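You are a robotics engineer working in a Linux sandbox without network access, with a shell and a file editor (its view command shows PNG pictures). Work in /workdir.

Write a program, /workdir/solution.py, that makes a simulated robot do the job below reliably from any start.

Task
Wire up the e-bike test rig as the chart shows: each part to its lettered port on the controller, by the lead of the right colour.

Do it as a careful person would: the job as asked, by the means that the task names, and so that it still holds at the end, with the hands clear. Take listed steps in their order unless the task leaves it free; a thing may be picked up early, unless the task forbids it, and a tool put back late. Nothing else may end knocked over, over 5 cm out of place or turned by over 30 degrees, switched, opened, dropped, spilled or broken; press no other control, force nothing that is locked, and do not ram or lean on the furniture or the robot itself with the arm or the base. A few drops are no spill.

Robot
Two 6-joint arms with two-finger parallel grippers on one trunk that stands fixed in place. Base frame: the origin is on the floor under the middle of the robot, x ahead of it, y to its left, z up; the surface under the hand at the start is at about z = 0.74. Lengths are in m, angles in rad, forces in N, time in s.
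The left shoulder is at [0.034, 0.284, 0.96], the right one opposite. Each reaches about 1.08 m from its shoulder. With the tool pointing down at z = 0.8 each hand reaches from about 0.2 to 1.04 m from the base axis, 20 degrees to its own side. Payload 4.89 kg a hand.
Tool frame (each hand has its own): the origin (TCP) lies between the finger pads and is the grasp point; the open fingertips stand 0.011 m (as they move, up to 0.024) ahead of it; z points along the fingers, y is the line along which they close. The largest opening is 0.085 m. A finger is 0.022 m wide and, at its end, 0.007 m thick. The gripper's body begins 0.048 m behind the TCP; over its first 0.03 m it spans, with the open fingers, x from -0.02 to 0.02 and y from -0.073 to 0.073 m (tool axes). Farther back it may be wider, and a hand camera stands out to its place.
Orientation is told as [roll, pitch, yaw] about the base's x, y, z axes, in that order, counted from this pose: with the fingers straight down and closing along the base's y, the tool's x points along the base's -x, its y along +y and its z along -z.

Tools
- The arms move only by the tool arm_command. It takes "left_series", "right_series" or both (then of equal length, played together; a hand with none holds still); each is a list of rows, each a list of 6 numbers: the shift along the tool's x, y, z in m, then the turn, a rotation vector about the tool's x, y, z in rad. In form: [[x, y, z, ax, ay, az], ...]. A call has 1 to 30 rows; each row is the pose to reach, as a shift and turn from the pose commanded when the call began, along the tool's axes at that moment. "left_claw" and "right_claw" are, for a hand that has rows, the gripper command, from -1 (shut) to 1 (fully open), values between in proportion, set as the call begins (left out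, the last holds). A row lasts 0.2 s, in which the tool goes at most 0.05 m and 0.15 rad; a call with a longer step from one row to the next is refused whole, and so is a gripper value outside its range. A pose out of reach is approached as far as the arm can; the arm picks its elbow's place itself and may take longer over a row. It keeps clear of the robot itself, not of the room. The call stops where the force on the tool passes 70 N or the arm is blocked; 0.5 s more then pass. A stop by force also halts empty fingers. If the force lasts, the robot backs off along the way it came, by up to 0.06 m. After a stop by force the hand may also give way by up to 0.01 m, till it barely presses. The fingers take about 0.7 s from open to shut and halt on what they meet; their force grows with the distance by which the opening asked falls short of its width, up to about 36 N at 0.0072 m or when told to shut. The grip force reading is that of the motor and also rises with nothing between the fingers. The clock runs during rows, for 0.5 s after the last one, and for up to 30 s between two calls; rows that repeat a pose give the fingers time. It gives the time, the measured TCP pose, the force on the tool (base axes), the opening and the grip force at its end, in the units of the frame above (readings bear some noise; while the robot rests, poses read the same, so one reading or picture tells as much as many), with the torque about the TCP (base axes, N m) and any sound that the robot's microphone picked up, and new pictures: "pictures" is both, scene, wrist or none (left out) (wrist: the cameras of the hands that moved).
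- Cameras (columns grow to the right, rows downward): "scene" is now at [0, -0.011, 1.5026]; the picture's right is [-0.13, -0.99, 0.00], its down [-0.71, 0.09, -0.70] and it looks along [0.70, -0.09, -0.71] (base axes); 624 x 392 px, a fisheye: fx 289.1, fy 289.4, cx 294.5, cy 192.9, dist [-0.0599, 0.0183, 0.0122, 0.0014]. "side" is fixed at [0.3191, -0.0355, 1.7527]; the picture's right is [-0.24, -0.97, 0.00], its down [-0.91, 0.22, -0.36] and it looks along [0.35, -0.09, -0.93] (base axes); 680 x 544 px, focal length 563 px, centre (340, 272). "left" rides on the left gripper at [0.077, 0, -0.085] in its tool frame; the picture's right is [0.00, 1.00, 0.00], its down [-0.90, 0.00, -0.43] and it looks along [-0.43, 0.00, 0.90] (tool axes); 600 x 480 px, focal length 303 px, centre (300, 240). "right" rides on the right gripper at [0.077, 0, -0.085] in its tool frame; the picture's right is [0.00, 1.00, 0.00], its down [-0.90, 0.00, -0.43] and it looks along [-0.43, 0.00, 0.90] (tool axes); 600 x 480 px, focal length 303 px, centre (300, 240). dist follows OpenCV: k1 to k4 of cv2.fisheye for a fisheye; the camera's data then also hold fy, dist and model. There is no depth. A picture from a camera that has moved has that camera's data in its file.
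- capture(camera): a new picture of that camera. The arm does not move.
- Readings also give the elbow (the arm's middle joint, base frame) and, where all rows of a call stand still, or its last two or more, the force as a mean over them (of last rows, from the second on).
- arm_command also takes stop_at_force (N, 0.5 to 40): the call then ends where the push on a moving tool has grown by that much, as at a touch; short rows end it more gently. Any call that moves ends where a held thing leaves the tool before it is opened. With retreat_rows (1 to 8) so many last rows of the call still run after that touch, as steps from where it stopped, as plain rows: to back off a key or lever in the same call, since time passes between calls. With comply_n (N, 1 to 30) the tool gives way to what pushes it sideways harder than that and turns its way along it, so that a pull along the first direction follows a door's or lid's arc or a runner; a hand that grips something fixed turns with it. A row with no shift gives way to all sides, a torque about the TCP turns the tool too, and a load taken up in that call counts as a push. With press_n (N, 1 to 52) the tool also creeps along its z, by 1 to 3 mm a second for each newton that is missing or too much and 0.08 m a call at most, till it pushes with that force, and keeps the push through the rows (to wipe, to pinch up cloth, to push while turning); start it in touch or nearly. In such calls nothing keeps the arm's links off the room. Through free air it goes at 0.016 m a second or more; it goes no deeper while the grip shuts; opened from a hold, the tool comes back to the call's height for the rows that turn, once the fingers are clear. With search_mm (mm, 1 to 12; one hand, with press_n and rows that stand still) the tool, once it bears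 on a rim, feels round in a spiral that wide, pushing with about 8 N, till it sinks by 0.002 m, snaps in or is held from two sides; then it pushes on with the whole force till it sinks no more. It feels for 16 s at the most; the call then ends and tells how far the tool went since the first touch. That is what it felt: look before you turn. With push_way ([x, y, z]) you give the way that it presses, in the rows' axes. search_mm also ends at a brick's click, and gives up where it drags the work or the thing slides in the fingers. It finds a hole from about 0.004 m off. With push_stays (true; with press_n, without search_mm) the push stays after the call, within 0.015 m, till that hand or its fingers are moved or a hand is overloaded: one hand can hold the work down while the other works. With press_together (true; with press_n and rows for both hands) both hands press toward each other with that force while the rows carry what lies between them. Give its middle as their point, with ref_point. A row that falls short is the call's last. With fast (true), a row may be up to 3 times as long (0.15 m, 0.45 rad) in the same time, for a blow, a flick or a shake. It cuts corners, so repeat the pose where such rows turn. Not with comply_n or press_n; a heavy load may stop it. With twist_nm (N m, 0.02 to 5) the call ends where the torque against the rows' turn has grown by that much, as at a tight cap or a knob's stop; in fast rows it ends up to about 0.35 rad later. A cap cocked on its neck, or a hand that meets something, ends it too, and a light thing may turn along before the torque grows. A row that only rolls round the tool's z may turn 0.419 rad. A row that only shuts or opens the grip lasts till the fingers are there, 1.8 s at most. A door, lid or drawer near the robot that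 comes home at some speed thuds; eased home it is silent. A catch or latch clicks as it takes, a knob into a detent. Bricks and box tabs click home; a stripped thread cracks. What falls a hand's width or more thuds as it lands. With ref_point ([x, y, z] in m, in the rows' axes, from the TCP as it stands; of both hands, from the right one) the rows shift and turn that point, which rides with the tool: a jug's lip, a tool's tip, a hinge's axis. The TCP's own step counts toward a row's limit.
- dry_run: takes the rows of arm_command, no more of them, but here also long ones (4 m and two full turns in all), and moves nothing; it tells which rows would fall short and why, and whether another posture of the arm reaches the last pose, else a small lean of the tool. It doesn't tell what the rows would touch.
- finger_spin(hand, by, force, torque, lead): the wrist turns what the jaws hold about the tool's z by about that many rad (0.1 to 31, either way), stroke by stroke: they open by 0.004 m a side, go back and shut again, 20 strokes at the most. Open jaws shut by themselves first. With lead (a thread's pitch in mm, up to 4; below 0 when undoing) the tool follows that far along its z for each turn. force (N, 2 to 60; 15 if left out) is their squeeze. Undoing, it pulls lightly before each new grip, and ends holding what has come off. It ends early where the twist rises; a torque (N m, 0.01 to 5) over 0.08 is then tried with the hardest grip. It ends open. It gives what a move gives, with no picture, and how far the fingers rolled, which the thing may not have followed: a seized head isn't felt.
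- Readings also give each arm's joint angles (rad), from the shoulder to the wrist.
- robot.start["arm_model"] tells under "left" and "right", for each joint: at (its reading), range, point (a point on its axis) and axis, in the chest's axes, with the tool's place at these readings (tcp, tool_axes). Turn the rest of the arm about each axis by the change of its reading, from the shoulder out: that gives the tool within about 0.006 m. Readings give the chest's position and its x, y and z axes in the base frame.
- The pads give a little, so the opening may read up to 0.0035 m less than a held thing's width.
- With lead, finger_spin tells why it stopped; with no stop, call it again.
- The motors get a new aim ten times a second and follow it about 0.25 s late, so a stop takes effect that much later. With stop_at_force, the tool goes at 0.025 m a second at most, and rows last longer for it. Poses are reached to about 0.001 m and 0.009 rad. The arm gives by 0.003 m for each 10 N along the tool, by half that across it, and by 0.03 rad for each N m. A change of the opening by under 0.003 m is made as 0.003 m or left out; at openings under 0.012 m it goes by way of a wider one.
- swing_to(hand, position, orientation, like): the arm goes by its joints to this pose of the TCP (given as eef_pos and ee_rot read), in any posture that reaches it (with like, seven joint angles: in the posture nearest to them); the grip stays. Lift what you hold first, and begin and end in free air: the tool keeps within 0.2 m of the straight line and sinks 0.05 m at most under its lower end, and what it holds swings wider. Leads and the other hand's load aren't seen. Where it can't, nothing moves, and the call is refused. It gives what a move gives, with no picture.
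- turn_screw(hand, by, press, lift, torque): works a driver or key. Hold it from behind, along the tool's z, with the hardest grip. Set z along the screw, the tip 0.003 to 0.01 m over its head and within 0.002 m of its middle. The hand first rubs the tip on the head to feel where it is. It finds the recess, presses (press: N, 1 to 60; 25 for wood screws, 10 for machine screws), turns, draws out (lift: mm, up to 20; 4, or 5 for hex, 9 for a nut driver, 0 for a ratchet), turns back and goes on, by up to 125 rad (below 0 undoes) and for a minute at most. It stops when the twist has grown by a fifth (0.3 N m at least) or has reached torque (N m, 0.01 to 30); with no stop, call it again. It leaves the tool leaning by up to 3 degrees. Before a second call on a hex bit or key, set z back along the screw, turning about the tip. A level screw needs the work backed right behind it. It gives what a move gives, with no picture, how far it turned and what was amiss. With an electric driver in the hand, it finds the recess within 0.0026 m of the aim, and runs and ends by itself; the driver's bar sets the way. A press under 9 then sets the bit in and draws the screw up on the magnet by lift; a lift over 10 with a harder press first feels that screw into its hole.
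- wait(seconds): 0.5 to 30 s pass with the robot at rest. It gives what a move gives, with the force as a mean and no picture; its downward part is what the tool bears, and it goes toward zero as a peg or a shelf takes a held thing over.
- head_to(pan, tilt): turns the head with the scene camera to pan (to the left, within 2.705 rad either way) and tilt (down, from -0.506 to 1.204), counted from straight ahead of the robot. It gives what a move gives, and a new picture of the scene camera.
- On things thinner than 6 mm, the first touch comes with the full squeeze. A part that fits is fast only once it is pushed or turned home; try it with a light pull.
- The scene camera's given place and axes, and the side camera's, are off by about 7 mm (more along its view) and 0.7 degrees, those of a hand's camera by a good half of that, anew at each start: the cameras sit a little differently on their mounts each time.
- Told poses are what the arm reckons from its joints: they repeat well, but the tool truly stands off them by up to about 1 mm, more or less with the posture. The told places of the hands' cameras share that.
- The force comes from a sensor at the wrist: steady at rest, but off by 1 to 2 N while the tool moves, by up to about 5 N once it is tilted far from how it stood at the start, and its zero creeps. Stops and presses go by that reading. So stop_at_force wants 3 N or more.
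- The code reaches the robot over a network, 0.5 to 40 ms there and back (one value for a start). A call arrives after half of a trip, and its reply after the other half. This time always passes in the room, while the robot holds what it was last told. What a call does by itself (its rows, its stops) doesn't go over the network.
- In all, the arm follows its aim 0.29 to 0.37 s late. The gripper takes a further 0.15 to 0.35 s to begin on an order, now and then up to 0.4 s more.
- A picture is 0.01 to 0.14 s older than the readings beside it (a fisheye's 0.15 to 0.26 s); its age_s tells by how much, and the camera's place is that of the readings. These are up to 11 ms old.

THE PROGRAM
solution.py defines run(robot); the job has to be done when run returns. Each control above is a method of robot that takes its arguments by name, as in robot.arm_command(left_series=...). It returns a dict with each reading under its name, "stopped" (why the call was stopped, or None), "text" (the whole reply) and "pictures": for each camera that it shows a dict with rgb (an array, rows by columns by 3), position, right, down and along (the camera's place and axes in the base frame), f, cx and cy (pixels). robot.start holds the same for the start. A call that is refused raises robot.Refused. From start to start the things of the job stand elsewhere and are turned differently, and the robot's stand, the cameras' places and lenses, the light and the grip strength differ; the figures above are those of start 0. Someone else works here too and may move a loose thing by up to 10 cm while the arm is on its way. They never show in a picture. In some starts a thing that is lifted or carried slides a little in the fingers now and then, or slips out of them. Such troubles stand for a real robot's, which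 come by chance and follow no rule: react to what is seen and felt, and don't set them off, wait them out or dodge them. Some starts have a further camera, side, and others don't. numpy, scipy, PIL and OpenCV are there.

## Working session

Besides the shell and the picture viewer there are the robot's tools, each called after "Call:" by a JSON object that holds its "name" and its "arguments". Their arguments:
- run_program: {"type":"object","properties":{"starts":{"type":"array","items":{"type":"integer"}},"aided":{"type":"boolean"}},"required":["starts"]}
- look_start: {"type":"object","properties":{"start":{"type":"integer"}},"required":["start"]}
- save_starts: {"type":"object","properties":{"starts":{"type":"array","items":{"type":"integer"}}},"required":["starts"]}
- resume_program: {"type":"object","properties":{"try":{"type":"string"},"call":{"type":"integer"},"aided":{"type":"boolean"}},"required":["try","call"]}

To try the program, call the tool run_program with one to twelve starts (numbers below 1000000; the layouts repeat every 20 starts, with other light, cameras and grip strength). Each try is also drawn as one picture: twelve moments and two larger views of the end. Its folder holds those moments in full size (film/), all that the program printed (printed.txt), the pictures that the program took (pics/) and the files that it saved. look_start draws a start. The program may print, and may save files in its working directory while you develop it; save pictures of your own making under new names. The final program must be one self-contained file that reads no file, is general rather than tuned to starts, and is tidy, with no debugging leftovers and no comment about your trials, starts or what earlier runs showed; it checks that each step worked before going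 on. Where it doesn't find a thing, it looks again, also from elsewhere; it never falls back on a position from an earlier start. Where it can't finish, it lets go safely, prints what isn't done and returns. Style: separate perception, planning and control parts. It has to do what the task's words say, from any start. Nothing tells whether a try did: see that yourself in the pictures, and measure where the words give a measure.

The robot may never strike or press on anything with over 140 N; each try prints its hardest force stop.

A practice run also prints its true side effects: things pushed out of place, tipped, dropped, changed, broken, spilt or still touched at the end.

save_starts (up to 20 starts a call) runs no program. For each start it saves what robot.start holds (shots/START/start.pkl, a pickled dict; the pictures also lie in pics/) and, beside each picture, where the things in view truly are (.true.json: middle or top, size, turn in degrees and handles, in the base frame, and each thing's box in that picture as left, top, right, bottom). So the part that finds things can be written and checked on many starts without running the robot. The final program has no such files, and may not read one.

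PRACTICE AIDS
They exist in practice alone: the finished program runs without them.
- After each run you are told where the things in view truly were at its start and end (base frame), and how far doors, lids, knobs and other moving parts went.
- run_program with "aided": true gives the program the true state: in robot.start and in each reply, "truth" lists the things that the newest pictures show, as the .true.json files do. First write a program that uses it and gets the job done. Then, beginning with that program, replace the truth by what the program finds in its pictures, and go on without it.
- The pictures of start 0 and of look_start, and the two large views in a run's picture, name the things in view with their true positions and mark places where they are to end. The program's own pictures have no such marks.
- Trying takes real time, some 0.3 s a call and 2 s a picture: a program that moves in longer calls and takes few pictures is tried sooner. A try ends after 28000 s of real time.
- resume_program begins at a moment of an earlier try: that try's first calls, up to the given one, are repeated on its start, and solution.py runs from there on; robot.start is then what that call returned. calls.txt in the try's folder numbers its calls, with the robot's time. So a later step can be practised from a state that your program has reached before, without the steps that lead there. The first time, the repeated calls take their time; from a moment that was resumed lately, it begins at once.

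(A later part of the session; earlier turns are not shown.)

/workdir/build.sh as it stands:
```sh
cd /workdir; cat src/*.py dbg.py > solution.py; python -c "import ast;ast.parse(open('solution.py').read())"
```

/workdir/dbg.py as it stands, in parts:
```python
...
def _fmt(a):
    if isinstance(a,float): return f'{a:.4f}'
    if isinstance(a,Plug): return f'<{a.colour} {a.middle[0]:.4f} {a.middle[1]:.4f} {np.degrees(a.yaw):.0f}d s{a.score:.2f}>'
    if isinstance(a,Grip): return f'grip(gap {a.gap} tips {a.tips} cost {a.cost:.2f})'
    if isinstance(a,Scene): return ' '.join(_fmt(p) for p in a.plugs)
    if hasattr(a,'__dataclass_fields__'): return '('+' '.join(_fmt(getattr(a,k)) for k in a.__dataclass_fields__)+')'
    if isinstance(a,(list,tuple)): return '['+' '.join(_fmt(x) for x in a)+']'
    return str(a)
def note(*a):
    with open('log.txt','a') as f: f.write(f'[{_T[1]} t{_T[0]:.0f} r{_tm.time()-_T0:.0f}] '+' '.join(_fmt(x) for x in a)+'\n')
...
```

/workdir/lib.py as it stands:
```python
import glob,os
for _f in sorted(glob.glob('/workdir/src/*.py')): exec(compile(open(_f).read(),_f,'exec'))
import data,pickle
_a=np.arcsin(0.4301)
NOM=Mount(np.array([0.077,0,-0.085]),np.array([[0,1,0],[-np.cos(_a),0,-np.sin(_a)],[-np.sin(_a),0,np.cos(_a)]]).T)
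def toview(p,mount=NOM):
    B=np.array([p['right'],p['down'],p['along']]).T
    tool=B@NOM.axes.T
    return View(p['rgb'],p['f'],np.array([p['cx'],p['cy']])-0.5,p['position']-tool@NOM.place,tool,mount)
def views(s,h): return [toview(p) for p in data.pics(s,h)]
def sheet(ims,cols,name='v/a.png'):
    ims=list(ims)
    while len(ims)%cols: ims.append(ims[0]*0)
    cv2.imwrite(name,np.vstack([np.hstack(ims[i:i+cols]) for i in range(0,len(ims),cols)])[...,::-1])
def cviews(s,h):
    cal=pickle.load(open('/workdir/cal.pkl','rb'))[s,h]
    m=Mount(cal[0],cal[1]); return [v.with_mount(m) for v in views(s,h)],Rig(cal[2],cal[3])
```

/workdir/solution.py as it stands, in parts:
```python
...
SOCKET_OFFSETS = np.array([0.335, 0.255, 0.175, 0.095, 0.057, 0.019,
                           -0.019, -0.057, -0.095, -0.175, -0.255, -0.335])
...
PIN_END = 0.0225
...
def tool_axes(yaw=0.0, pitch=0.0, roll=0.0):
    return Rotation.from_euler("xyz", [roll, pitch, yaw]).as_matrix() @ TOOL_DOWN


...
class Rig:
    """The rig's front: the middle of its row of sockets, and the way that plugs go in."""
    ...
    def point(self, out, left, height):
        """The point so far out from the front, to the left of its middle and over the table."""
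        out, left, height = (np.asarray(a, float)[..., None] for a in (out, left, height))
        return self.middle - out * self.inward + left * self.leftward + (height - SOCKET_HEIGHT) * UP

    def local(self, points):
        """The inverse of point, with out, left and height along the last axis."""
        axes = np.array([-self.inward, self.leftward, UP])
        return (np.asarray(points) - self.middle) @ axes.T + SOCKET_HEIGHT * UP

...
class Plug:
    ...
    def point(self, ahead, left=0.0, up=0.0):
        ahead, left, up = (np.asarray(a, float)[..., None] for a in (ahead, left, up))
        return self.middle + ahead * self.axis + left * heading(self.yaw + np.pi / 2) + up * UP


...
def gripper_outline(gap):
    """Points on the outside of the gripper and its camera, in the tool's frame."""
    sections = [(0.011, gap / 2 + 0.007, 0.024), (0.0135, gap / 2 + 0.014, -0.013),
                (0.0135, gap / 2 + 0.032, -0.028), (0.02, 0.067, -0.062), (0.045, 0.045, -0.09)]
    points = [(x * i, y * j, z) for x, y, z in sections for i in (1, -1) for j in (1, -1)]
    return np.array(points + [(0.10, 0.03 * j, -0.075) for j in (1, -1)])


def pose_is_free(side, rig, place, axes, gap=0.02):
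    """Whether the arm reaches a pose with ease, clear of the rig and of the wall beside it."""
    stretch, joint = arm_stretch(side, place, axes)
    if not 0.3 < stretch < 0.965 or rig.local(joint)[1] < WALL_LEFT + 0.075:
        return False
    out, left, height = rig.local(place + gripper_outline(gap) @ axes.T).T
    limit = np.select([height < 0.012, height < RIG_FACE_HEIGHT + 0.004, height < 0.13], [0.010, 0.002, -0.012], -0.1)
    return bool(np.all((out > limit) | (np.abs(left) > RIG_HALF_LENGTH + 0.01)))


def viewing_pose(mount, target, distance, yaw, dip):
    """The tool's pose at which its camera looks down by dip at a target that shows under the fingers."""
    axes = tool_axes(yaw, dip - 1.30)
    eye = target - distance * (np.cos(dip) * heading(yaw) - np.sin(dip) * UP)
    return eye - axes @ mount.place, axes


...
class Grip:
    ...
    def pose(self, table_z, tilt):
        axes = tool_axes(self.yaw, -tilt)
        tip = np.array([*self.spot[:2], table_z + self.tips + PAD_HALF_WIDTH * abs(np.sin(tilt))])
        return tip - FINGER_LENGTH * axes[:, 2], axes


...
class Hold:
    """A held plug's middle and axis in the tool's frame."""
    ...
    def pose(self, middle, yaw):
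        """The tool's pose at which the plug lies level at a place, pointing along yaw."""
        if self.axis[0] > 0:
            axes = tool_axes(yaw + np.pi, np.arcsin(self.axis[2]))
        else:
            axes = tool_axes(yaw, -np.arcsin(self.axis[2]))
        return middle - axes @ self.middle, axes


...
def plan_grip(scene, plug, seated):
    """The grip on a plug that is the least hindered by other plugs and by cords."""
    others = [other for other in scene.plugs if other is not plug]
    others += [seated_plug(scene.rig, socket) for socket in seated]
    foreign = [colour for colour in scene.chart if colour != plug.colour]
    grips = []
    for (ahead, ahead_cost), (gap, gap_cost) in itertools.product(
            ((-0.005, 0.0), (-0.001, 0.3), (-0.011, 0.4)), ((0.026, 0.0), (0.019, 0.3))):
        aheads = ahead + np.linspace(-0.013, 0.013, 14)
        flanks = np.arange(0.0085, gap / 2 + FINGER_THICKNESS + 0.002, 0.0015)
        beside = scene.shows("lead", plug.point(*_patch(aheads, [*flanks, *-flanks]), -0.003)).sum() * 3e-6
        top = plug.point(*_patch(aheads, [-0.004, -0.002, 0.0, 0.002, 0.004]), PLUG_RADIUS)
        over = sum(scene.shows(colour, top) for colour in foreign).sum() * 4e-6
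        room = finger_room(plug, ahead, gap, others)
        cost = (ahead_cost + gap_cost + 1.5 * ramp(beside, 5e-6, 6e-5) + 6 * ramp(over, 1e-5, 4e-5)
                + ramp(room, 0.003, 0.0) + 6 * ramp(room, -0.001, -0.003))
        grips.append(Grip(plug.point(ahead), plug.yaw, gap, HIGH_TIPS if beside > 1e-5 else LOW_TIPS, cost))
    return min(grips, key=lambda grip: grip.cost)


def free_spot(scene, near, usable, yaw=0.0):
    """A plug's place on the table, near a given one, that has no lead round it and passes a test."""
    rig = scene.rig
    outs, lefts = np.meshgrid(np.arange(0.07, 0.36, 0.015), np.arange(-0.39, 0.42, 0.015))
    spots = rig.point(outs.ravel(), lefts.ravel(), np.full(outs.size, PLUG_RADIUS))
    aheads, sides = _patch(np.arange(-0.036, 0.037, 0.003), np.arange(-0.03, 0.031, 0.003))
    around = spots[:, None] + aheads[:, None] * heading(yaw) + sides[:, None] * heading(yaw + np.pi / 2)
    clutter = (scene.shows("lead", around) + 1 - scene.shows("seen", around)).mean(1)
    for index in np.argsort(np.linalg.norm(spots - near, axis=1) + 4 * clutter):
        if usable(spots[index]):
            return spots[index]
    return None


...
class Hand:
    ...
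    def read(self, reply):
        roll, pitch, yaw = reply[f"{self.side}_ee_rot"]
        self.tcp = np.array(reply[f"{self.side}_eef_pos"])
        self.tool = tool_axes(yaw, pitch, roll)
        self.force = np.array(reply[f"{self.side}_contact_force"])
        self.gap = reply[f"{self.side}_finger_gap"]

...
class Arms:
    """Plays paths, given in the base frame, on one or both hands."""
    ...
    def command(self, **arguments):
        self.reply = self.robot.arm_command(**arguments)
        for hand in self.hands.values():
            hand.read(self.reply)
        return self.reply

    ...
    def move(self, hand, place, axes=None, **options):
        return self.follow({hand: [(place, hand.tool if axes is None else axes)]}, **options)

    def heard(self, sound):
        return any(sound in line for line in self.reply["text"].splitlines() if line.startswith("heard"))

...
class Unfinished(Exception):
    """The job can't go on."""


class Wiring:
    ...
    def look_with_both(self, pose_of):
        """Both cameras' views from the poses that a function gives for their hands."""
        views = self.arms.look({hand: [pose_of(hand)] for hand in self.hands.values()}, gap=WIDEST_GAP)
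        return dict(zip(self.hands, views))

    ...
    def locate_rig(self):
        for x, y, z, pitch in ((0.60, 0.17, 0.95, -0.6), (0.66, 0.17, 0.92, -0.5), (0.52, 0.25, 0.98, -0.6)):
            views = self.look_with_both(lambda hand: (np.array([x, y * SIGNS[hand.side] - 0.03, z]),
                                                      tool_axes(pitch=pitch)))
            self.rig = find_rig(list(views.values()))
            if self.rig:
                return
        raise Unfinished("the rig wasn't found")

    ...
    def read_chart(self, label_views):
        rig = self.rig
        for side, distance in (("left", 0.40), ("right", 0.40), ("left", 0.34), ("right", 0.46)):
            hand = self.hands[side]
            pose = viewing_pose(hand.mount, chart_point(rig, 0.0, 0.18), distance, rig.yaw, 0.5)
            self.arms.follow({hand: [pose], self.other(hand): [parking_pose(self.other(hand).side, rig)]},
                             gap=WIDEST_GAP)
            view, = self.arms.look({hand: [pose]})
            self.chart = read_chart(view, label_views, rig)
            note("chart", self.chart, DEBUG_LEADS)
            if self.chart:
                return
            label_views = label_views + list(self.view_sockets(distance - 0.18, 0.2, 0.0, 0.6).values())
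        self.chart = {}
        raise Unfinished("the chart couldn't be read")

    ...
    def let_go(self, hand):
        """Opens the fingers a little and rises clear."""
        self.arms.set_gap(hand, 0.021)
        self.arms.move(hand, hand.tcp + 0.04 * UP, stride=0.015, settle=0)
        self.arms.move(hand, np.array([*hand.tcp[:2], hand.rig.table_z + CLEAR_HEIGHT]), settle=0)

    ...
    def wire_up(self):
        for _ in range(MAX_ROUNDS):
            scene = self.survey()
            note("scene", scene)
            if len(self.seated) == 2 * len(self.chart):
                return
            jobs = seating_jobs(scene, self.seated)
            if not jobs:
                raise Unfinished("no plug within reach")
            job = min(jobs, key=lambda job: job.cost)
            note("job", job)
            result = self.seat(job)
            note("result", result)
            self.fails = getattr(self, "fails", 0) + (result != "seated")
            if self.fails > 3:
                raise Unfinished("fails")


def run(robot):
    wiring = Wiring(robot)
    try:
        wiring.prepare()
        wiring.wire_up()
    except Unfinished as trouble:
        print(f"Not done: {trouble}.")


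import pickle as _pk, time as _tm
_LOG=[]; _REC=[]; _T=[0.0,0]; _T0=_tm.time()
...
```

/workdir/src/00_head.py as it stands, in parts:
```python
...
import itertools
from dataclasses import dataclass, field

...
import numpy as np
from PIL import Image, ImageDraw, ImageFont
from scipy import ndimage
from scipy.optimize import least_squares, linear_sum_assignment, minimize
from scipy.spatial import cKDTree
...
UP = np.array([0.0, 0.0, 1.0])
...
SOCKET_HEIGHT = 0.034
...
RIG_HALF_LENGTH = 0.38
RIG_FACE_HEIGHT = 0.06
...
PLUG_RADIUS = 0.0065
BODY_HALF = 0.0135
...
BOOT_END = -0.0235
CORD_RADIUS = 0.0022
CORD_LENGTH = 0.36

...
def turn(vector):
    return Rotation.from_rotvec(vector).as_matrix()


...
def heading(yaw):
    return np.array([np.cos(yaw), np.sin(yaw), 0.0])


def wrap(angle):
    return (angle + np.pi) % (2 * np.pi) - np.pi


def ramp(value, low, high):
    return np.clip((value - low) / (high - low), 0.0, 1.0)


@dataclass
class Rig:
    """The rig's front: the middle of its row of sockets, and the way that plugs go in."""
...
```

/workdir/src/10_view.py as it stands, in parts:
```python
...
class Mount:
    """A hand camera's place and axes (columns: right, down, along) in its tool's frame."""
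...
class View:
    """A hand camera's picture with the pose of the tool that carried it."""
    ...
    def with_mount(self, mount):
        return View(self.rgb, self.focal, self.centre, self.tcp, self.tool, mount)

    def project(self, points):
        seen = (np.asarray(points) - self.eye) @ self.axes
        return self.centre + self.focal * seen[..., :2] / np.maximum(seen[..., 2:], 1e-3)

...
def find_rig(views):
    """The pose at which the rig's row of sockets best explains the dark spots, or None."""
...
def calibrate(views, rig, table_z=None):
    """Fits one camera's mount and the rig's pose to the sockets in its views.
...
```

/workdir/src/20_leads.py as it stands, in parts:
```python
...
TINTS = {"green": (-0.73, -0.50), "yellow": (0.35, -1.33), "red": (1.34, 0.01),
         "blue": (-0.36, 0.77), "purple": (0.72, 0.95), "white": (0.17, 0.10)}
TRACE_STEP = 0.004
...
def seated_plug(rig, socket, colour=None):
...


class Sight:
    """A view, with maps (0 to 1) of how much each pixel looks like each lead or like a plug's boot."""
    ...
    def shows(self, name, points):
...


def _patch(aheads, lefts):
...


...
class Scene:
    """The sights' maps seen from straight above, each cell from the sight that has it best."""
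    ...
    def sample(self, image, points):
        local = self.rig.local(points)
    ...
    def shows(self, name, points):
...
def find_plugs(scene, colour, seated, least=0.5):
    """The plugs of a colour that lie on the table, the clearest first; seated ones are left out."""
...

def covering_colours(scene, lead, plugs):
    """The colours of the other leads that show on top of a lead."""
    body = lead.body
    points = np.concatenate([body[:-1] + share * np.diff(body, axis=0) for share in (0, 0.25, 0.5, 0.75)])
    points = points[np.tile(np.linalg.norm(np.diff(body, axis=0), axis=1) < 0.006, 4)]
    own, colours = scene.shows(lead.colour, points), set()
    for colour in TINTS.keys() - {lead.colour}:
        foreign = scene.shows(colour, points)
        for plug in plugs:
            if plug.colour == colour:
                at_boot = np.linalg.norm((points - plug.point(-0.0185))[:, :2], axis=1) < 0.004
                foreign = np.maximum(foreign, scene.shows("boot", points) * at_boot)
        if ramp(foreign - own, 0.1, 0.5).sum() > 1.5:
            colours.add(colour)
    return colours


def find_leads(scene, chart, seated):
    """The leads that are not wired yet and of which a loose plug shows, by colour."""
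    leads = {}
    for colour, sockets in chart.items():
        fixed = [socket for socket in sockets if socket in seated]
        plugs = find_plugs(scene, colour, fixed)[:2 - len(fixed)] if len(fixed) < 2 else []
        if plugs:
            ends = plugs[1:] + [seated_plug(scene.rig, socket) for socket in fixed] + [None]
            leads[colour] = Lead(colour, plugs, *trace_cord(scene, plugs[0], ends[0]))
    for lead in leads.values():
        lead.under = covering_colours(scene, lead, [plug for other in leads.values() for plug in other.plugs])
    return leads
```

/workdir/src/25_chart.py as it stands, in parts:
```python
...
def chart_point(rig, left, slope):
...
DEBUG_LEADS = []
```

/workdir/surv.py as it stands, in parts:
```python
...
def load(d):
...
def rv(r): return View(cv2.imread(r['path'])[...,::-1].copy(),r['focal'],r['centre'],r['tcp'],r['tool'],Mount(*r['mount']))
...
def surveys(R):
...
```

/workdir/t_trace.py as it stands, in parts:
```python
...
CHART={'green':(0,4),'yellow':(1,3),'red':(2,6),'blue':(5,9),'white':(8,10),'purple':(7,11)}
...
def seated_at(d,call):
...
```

View /workdir/v/a.png

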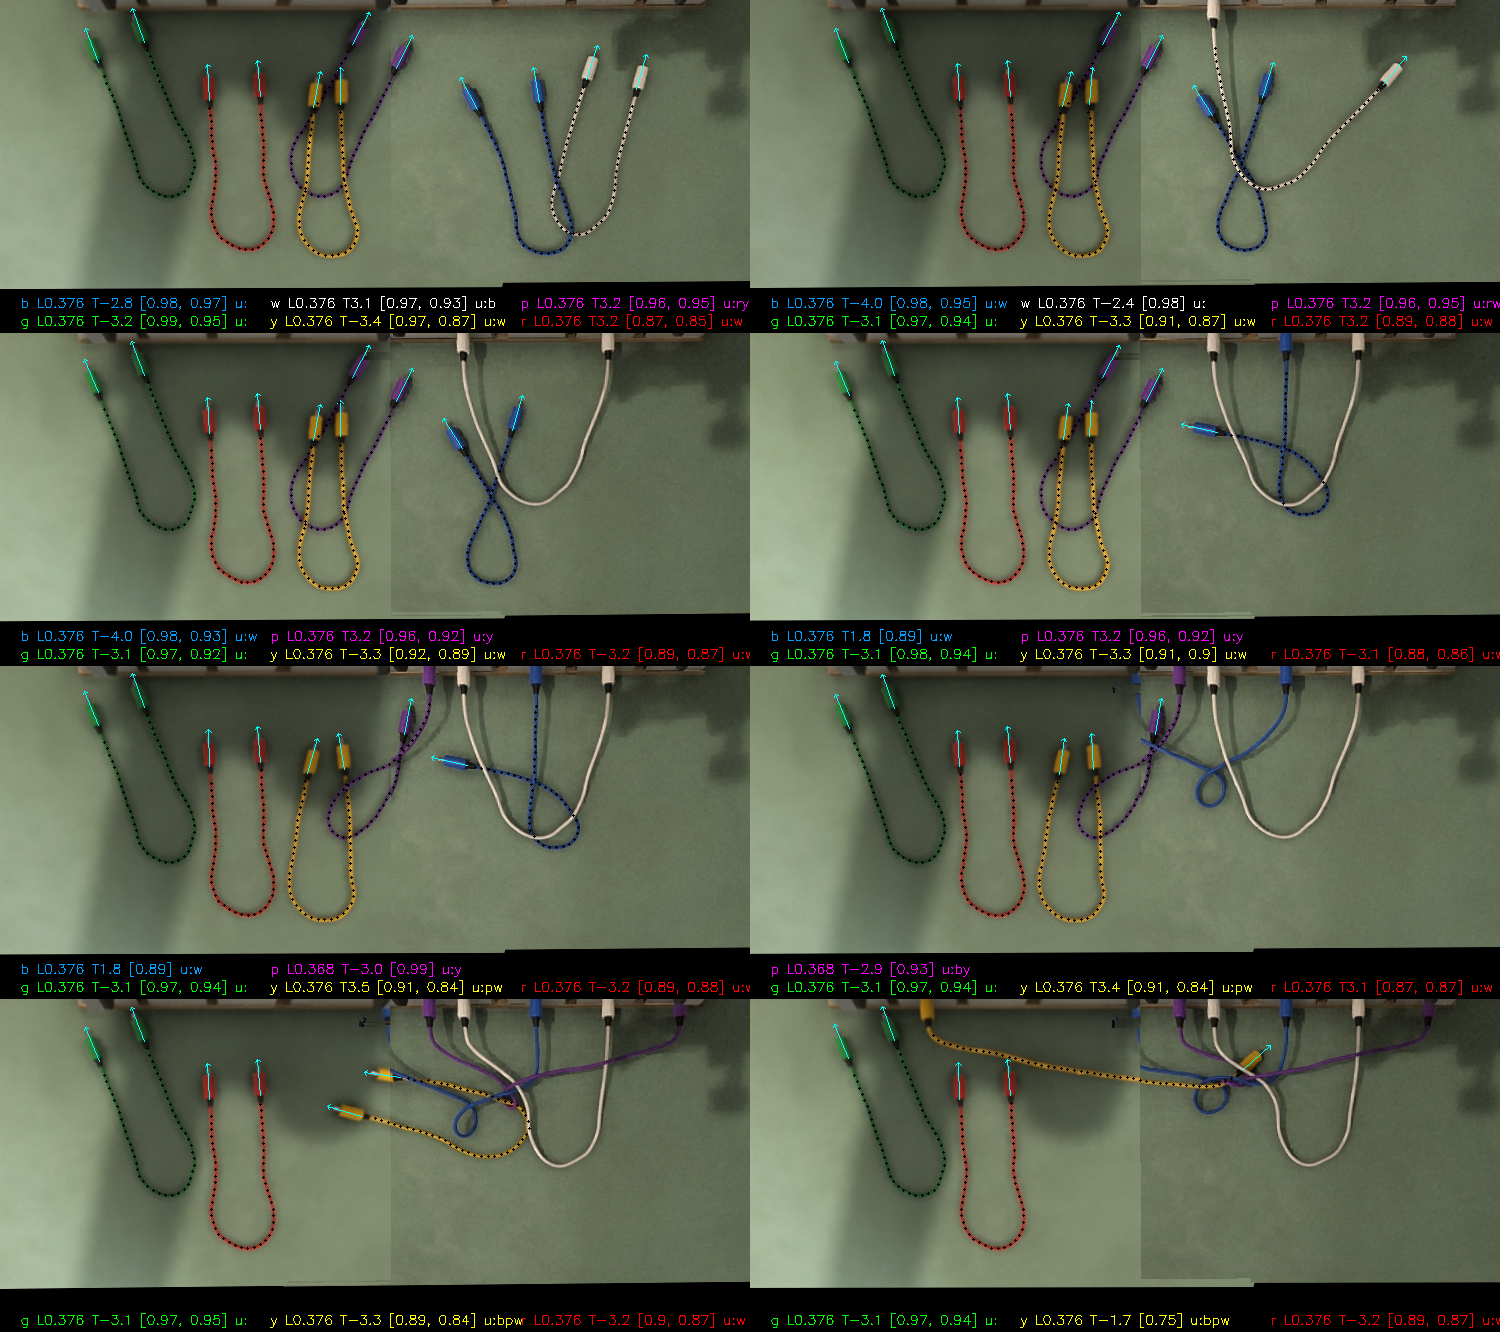

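```bash
cd /workdir; cat > t_hand.py <<'EOF'
from surv import *
ims=[]
for d in sys.argv[1:]:
    for r in load(d):
        if r['gap']<0.02:
            v=rv(r); c=v.project(v.tcp+v.tool@[-0.005,0,0.02]).round().astype(int)
            im=v.rgb[c[1]-90:c[1]+80,c[0]-45:c[0]+45][::-1,::-1]; im=cv2.resize(im,None,fx=1.5,fy=1.5)
            T=[t for t in r['truth'] if np.linalg.norm(t['centre']-v.tcp)<0.035]
            s=''
            if T: l=v.tool.T@(T[0]['centre']-v.tcp)*1000; s=f"{l[0]:.0f},{l[2]:.0f},{T[0]['tilt']}"
            cv2.putText(im,f"{r['n']}",(2,14),0,0.5,(255,255,0),1); cv2.putText(im,s,(2,250),0,0.5,(255,255,0),1); ims.append(im)
sheet(ims,14)
EOF
python t_hand.py runs/009_start40 runs/009_start41
```

```text
(no output)
```

View /workdir/v/a.png

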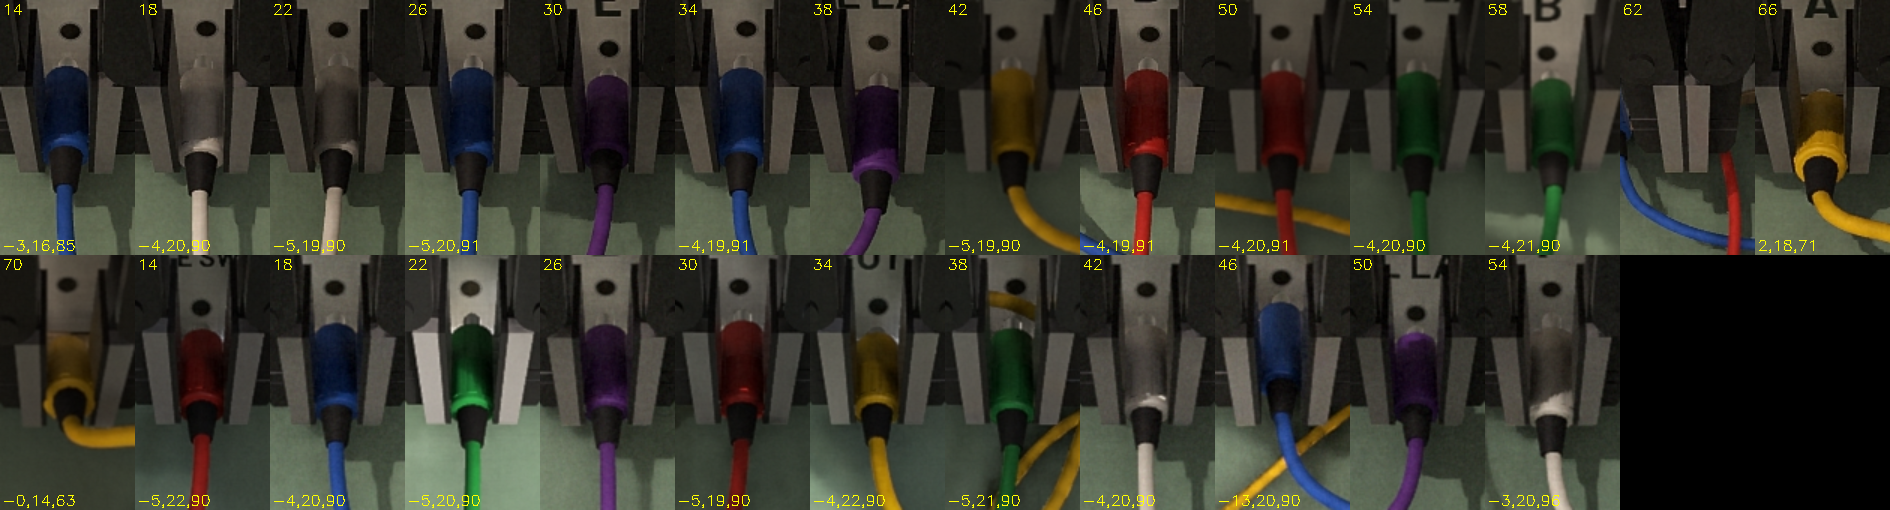

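```bash
cd /workdir; cp solution.py old1.py; cat > exp1.py <<'EOF'
class Wrap:
    def __init__(s,r):
        s._r=r; s.start=r.arm_command(left_series=[[0]*6],right_series=[[0]*6],pictures='wrist')
    def __getattr__(s,n): return getattr(s._r,n)
def run(robot):
    robot=Wrap(robot); A=Arms(robot); H=A.hands['right']
    rig=Rig(np.array([0.8241,-0.0696,0.7737]),0.0011); S=9
    def true():
        r=robot.capture(camera='right')
        t=min((t for t in r['truth'] if t['name']=='blue plug'),key=lambda t:np.linalg.norm(t['centre']-H.tcp))
        return t
    def st(tag):
        r=A.reply; print(tag,'out %.4f'%rig.local(H.tcp)[0],'z %.4f'%H.tcp[2],'pitch',r['right_ee_rot'][1],'F',r['right_contact_force'],'snap' if A.heard('snap') else '','pop' if A.heard('pop') else '',r['t'])
        return A.heard('snap')
    hold=Hold(np.array([-0.0044,0,0.0196]),np.array([-1.,0,0]))
    def way(): return list(map(float,H.tool.T@rig.inward))
    for err in (0.0,0.12,-0.12,-0.22):
        A.move(H,*hold.pose(rig.point(0.036,SOCKET_OFFSETS[S],0.034),0),stride=0.005,settle=2)
        t=true(); l=H.tool.T@(t['centre']-H.tcp); print('== err',err,'in hand',l.round(4),t['tilt'],t['yaw'])
        mid=l*[1,0,1] if err else hold.middle
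        ax=tool_axes(0,err); tipoff=ax@(mid+[-PIN_END,0,0])
        for _ in range(2): A.move(H,rig.point(0.004,SOCKET_OFFSETS[S],0.034)-tipoff,ax,stride=0.01)
        A.command(right_series=[[0]*6]*10,press_n=25,push_way=way())
        if not st(' push'):
            rows=[[0,0,0,0,a,0] for a in (0.03,0.06,0.09,0.12,0.12,0.08,0.04,0,-0.03,-0.06,-0.09,-0.12,-0.12,-0.08,-0.04,0)]
            A.command(right_series=rows,press_n=25,push_way=way(),ref_point=list(map(float,mid+[-0.019,0,0])))
            if not st(' rock'):
                A.move(H,H.tcp-0.007*rig.inward)
                A.command(right_series=[[0]*6]*3,press_n=25,push_way=way(),search_mm=6); st(' search')
        t=true(); print('  ',t['centre'],t['tilt'],(H.tool.T@(t['centre']-H.tcp)).round(4))
        A.move(H,H.tcp-0.03*rig.inward,stride=0.004); st(' out')
EOF
python - <<'EOF'
s=open('/workdir/old1.py').read()
s=s[:s.index('import pickle as _pk')]
open('/workdir/solution.py','w').write(s+open('/workdir/exp1.py').read())
EOF
```

```text
(no output)
```

Call:
{"name": "resume_program", "arguments": {"try": "009_start40", "call": 23, "aided": true}}

```text
start 40: the program ran to its end; ended at 117 s after 35 calls; force stops 0; side effects: rig blue lead b is still touched; picture: runs/010_start40/film.png
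truly, at the start (base frame, m): green lead middle [0.677, 0.218, 0.743]; green plug middle [0.774, 0.287, 0.746], turned -69.0 degrees; green plug middle [0.796, 0.231, 0.746], turned -69.0 degrees; yellow lead middle [0.607, 0.009, 0.745]; yellow plug middle [0.72, 0.023, 0.747], turned -96.0 degrees; yellow plug middle [0.724, -0.008, 0.746], turned -90.0 degrees; red lead middle [0.615, 0.112, 0.743]; red plug middle [0.728, 0.15, 0.746], turned -86.0 degrees; red plug middle [0.732, 0.09, 0.746], turned -86.0 degrees; blue lead middle [0.559, -0.247, 0.745]; blue plug middle [0.675, -0.213, 0.746], turned -89.0 degrees; blue plug middle [0.673, -0.28, 0.749], turned -89.0 degrees; white lead middle [0.634, -0.308, 0.743]; white plug middle [0.751, -0.308, 0.746], turned -105.0 degrees; white plug middle [0.739, -0.367, 0.746], turned -105.0 degrees; purple lead middle [0.676, -0.002, 0.743]
truly, at the end (base frame, m): green lead middle [0.677, 0.218, 0.743]; green plug middle [0.774, 0.287, 0.746], turned -69.0 degrees; green plug middle [0.796, 0.231, 0.746], turned -69.0 degrees; yellow lead middle [0.607, 0.009, 0.745]; yellow plug middle [0.72, 0.023, 0.747], turned -96.0 degrees; yellow plug middle [0.724, -0.008, 0.746], turned -90.0 degrees; red lead middle [0.615, 0.112, 0.743]; red plug middle [0.728, 0.15, 0.746], turned -86.0 degrees; red plug middle [0.732, 0.09, 0.746], turned -86.0 degrees; blue lead middle [0.653, -0.259, 0.746]; blue plug middle [0.719, -0.161, 0.747], turned -52.0 degrees; blue plug middle [0.776, -0.244, 0.767], turned -94.0 degrees; white lead middle [0.634, -0.307, 0.743]; white plug middle [0.751, -0.307, 0.747], turned -108.0 degrees; white plug middle [0.739, -0.367, 0.746], turned -105.0 degrees; purple lead middle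 [0.676, -0.002, 0.743]
== err 0.0 in hand [-0.0033 -0.      0.016 ] 84 -90.0
 push out 0.0189 z 0.7925 pitch 0.019 F [-25.3, -2.7, 3.4]   63.2
 rock out 0.0112 z 0.7903 pitch 0.014 F [-19.4, -1.2, -0.9] snap  67.0
   [0.812, -0.245, 0.775] 87 [ 0.0009 -0.0005  0.0153]
 out out 0.0347 z 0.7934 pitch -0.002 F [0.0, -0.5, -0.2]  pop 69.5
== err 0.12 in hand [0.0008 0.0004 0.0163] 88 -89.0
 push out 0.0142 z 0.7926 pitch 0.138 F [-25.3, -2.7, 5.3]   76.0
 rock out 0.0112 z 0.7907 pitch 0.108 F [-30.6, -3.3, 1.9] snap  79.9
   [0.809, -0.245, 0.776] 85 [ 0.0025 -0.0004  0.0151]
 out out 0.0325 z 0.7933 pitch 0.115 F [-0.2, -0.4, 0.1]  pop 82.4
== err -0.12 in hand [0.0026 0.0001 0.0155] 91 -90.0
 push out 0.0157 z 0.7869 pitch -0.098 F [-22.9, -2.3, 3.6]   89.0
 rock out 0.0126 z 0.7874 pitch -0.106 F [-22.6, -2.1, 6.8] snap  92.8
   [0.81, -0.245, 0.771] 97 [ 0.0034 -0.0003  0.0161]
 out out 0.0367 z 0.7856 pitch -0.124 F [0.6, -0.4, 0.1]  pop 95.3
== err -0.22 in hand [0.0043 0.     0.0163] 91 -90.0
 push out 0.0153 z 0.7840 pitch -0.202 F [-22.8, 0.1, 1.8]   101.8
 rock out 0.0148 z 0.7833 pitch -0.202 F [-21.4, 0.0, 1.1]   105.7
 search out 0.0150 z 0.7832 pitch -0.198 F [-1.3, -0.9, 0.0]   114.9
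   [0.805, -0.244, 0.767] 108 [ 0.0074 -0.0001  0.015 ]
 out out 0.0446 z 0.7827 pitch -0.199 F [0.8, -0.4, -0.5]   117.4
```

```bash
cd /workdir; head -8 runs/010_start40/printed.txt
```

```text
== err 0.0 in hand [-0.0033 -0.      0.016 ] 84 -90.0
 push out 0.0189 z 0.7925 pitch 0.019 F [-25.3, -2.7, 3.4]   63.2
 rock out 0.0112 z 0.7903 pitch 0.014 F [-19.4, -1.2, -0.9] snap  67.0
   [0.812, -0.245, 0.775] 87 [ 0.0009 -0.0005  0.0153]
 out out 0.0347 z 0.7934 pitch -0.002 F [0.0, -0.5, -0.2]  pop 69.5
== err 0.12 in hand [0.0008 0.0004 0.0163] 88 -89.0
 push out 0.0142 z 0.7926 pitch 0.138 F [-25.3, -2.7, 5.3]   76.0
 rock out 0.0112 z 0.7907 pitch 0.108 F [-30.6, -3.3, 1.9] snap  79.9
```

```bash
cd /workdir; python - <<'EOF'
p='src/00_head.py'; s=open(p).read()
s=s.replace('CORD_LENGTH = 0.36','CORD_LENGTH = 0.378')
s=s.replace('''@dataclass
class Rig:''','''def bearing(vector):
    return np.arctan2(vector[1], vector[0])


def gap_between(points, others):
    """For each of the points, how far the nearest of the others is, seen from above."""
    return cKDTree(others[:, :2]).query(points[..., :2])[0]


@dataclass
class Pose:
    """A tool's pose.  Its yaw is not wrapped, so that it tells which way round the wrist is turned."""
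    place: np.ndarray
    yaw: float = 0.0
    pitch: float = 0.0

    @property
    def axes(self):
        return tool_axes(self.yaw, self.pitch)

    def shifted(self, shift):
        return Pose(self.place + shift, self.yaw, self.pitch)

    def toward(self, other, share):
        return Pose(self.place + share * (other.place - self.place), self.yaw + share * (other.yaw - self.yaw),
                    self.pitch + share * (other.pitch - self.pitch))


@dataclass
class Rig:''')
s=s.replace("from dataclasses import dataclass, field","from dataclasses import dataclass, field, replace")
s=s.replace("from PIL import Image, ImageDraw, ImageFont\n","").replace("least_squares, linear_sum_assignment, minimize","least_squares, minimize")
open(p,'w').write(s)

p='src/20_leads.py'; s=open(p).read()
a=s.index('def covering_colours'); b=s.index('def find_leads')
s=s[:a]+'''def without_specks(image):
    """A map without the patches that are too small to be part of a lead, such as a plug's shiny pin."""
    labels, _ = ndimage.label(image > 0.2)
    return image * (np.bincount(labels.ravel()) > 90)[labels] * (labels > 0)


def mark_covered(scene, leads):
    """Notes for each lead the colours of the others that show on top of it."""
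    for colour in TINTS:
        top = without_specks(scene.maps[colour])
        boots = [plug.point(-0.0185) for plug in leads[colour].plugs] if colour in leads else []
        for lead in leads.values():
            points = np.concatenate([*np.linspace(lead.cord[:-1], lead.cord[1:], 4, endpoint=False),
                                     *(plug.point(np.arange(BOOT_END, 0.011, 0.001)) for plug in lead.plugs)])
            foreign = scene.sample(top, points)
            if boots:
                foreign += scene.shows("boot", points) * (gap_between(points, np.array(boots)) < 0.004)
            if colour != lead.colour and ramp(foreign - scene.shows(lead.colour, points), 0.1, 0.5).sum() > 1.5:
                lead.under.add(colour)


'''+s[b:]
s=s.replace('''    for lead in leads.values():
        lead.under = covering_colours(scene, lead, [plug for other in leads.values() for plug in other.plugs])
''','''    mark_covered(scene, leads)
''')
s+='''def find_cord(scene, colour, spot, yaw):
    """The middle of a piece of cord that lies across or near a spot, along yaw; None if there is none."""
    shifts = np.arange(-0.008, 0.0081, 0.0005)
    middles = spot + shifts[:, None] * heading(yaw + np.pi / 2)
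    pieces = middles[:, None] + np.linspace(-0.009, 0.009, 10)[:, None] * heading(yaw)
    fits = ndimage.gaussian_filter1d(scene.shows(colour, pieces).mean(1), 2) - 10 * np.abs(shifts)
    return middles[fits.argmax()] if fits.max() > 0.35 else None


def plug_in_socket(sights, rig, socket, colour):
    """How far a plug of that colour stands out from being home in a socket; None if none is in it."""
    prouds = np.arange(-0.003, 0.0101, 0.0005)
    home = seated_plug(rig, socket, colour)
    sight = min(sights, key=lambda sight: np.linalg.norm(sight.view.eye - home.middle)
                + 1 - sight.shows("seen", home.point([BODY_HALF, BOOT_END])).min())

    def mean(name, aheads, lefts, up):
        ahead, left = _patch(aheads, lefts)
        return sight.shows(name, home.point(ahead - prouds[:, None], left, up)).mean(-1)

    body = mean(colour, np.linspace(-0.011, 0.011, 9), [-0.003, 0.0, 0.003], 0.0055)
    boot = mean("boot", np.linspace(-0.0225, -0.0145, 9), [-0.001, 0.0, 0.001], 0.003)
    best = (body + boot).argmax()
    DEBUG_LEADS[:] = body[best], boot[best], prouds[best]
    return float(prouds[best]) if body[best] > 0.4 else None


'''
open(p,'w').write(s)
EOF
cat > src/40_plan.py <<'EOF'
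# =============================================================================================
# Planning: where a hand can be
# =============================================================================================

SIGNS = {"left": 1, "right": -1}
FINGER_LENGTH = 0.0245
FINGER_THICKNESS = 0.007
PAD_HALF_WIDTH = 0.011
WRIST_RANGE = 2.92
WALL_LEFT = -0.607
TILTS = (0.0, 0.15, 0.3)


def arm_posture(side, pose):
    """The way that the arm points at a pose, how far it is stretched (1 is straight), and its wrist's outer joint."""
    sign, fingers = SIGNS[side], pose.axes[:, 2]
    base = np.array([0.06, 0.42 * sign, 0.96])
    wrist = pose.place - 0.242 * fingers - base
    distance = max(np.hypot(wrist[0], wrist[1]), 0.134)
    azimuth = bearing(wrist) + sign * np.arcsin(0.133 / distance)
    lean = np.arctan2(fingers @ heading(azimuth), -fingers[2])
    ahead, up = np.sqrt(distance ** 2 - 0.133 ** 2) - 0.1 * np.cos(lean), wrist[2] - 0.1 * np.sin(lean)
    return azimuth, np.hypot(ahead, up) / 0.817, base + ahead * heading(azimuth) + up * UP


def gripper_outline(gap):
    """Points on the outside of the gripper and its camera, in the tool's frame."""
    sections = [(0.011, gap / 2 + 0.007, 0.024), (0.0135, gap / 2 + 0.014, -0.013),
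                (0.0135, gap / 2 + 0.032, -0.028), (0.02, 0.067, -0.062), (0.045, 0.045, -0.09)]
    points = [(x * i, y * j, z) for x, y, z in sections for i in (1, -1) for j in (1, -1)]
    return np.array(points + [(0.10, 0.03 * j, -0.075) for j in (1, -1)])


def pose_is_free(side, rig, pose, gap=0.02):
    """Whether the arm reaches a pose with ease, clear of the rig and of the wall beside it."""
    azimuth, stretch, joint = arm_posture(side, pose)
    if not 0.25 < stretch < 0.965 or abs(pose.yaw - azimuth) > WRIST_RANGE or rig.local(joint)[1] < WALL_LEFT + 0.075:
        return False
    out, left, height = rig.local(pose.place + gripper_outline(gap) @ pose.axes.T).T
    limit = np.select([height < 0.012, height < RIG_FACE_HEIGHT + 0.004, height < 0.13], [0.010, 0.002, -0.012], -0.1)
    return bool(np.all((out > limit) | (np.abs(left) > RIG_HALF_LENGTH + 0.01)))


def viewing_pose(mount, target, distance, yaw, dip):
    """The tool's pose at which its camera looks down by dip at a target that shows under the fingers."""
    eye = Pose(target - distance * (np.cos(dip) * heading(yaw) - np.sin(dip) * UP), yaw, dip - 1.30)
    return eye.shifted(-eye.axes @ mount.place)


def survey_pose(side, rig, out=0.12, left=0.19):
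    return Pose(rig.point(out, left * SIGNS[side], 0.30), rig.yaw, 0.15)


def parking_pose(side, rig):
    return Pose(rig.point(0.28, 0.55 if side == "left" else -0.37, 0.32), rig.yaw)


# =============================================================================================
# Planning: how to grip
# =============================================================================================

LOW_TIPS, HIGH_TIPS = 0.0018, 0.0047
HINDERED = 4.0


@dataclass
class Grip:
    """A grip from above: the spot under the pads' middle, the opening, and the fingertips' height."""
    spot: np.ndarray
    yaw: float
    gap: float
    tips: float
    cost: float = 0.0

    def pose(self, rig, tilt):
        tip = Pose(np.array([*self.spot[:2], rig.table_z + self.tips + PAD_HALF_WIDTH * np.sin(tilt)]), self.yaw, -tilt)
        return tip.shifted(-FINGER_LENGTH * tip.axes[:, 2])


@dataclass
class Hold:
    """A held plug: its middle in the tool's frame, and the tool's pitch at which it lies level."""
    middle: np.ndarray
    pitch: float

    @staticmethod
    def of(plug, pose):
        return Hold(pose.axes.T @ (plug.middle - pose.place) * [1, 0, 1], pose.pitch)

    def pose(self, middle, yaw):
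        """The tool's pose at which the plug lies level at a place, pointing along yaw."""
        return Pose(middle - tool_axes(yaw, self.pitch) @ self.middle, yaw, self.pitch)


def finger_room(spot, yaw, gap, plugs):
    """The least distance between the fingers that come down round a spot and some plugs."""
    room, radii = 1.0, np.array([0.004] * 2 + [PLUG_RADIUS] * 9 + [0.003] * 2)
    for plug in plugs:
        raised = plug.middle[2] - spot[2] > 0.015
        spine = plug.point(np.linspace(BOOT_END + 0.005, PIN_END - 0.005, 13)) - spot
        along = np.abs(spine @ heading(yaw)) - PAD_HALF_WIDTH
        across = np.abs(spine @ heading(yaw + np.pi / 2)) - gap / 2 - FINGER_THICKNESS - 0.008 * raised
        room = min(room, (np.hypot(np.maximum(along, 0), np.maximum(across, 0)) - radii).min())
    return room


def hindrance(scene, colour, spot, yaw, gap, width, plugs):
    """For a grip on something of a width: how much cord (0 to 1) is in the fingers' way, and the grip's cost."""
    def area(name, lefts):
        ahead, left = _patch(np.arange(-0.013, 0.0131, 0.002), lefts)
        points = spot + ahead[:, None] * heading(yaw) + left[:, None] * heading(yaw + np.pi / 2)
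        return scene.shows(name, points).sum() * 3e-6

    flanks = np.arange(width / 2 + 0.0025, gap / 2 + FINGER_THICKNESS + 0.002, 0.0015)
    beside = ramp(area("lead", [*flanks, *-flanks]), 5e-6, 6e-5)
    over = sum(area(other, np.arange(-0.003, 0.0031, 0.0015)) for other in TINTS if other != colour)
    room = finger_room(spot, yaw, gap, plugs)
    return beside, 1.5 * beside + 6 * ramp(over, 1e-5, 3e-5) + ramp(room, 0.003, 0.0) + 6 * ramp(room, -0.001, -0.003)


def plug_grip(scene, plug, others):
    """The grip on a plug that is the least hindered by other plugs and by cords."""
    grips = []
    for (ahead, ahead_cost), (gap, gap_cost) in itertools.product(
            ((-0.005, 0.0), (-0.002, 0.4), (-0.011, 0.4)), ((0.026, 0.0), (0.019, 0.3))):
        spot = plug.point(ahead)
        beside, cost = hindrance(scene, plug.colour, spot, plug.yaw, gap, 2 * PLUG_RADIUS, others)
        grips.append(Grip(spot, plug.yaw, gap, HIGH_TIPS if beside > 0.1 else LOW_TIPS, cost + ahead_cost + gap_cost))
    return min(grips, key=lambda grip: grip.cost)


def cord_grip(scene, lead, index, plugs):
    """The grip on a lead's cord at one of its points, with the fingertips down on the table."""
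    piece = lead.cord[index - 2:index + 3]
    spot, yaw = piece.mean(0), wrap(2 * bearing(piece[-1] - piece[0])) / 2
    beside, cost = hindrance(scene, lead.colour, spot, yaw, 0.018, 0.008, plugs)
    unseen = 1 - scene.shows(lead.colour, piece).min()
    return Grip(spot, yaw, 0.018, 0.0, cost + 3 * beside + 2 * ramp(unseen, 0.5, 0.8))


def free_spot(scene, near, usable):
    """A plug's place on the table, near a given one, that has no lead round it and passes a test."""
    rig = scene.rig
    outs, lefts = np.meshgrid(np.arange(0.07, 0.36, 0.015), np.arange(-0.39, 0.42, 0.015))
    spots = rig.point(outs.ravel(), lefts.ravel(), np.full(outs.size, PLUG_RADIUS))
    taken = scene.maps["lead"] + 1 - scene.maps["seen"]
    clutter = scene.sample(cv2.GaussianBlur(taken, (0, 0), 0.018 / scene.STEP), spots)
    order = np.argsort(np.linalg.norm(spots - near, axis=1) + 5 * clutter)
    return next((spot for spot in spots[order] if usable(spot)), spots[order[0]])


# =============================================================================================
# Planning: what to do next
# =============================================================================================

@dataclass
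class Seating:
    """To take a plug with one hand and push it into a socket."""
    plug: Plug
    grip: Grip
    side: str
    tilt: float
    socket: int
    cost: float


@dataclass
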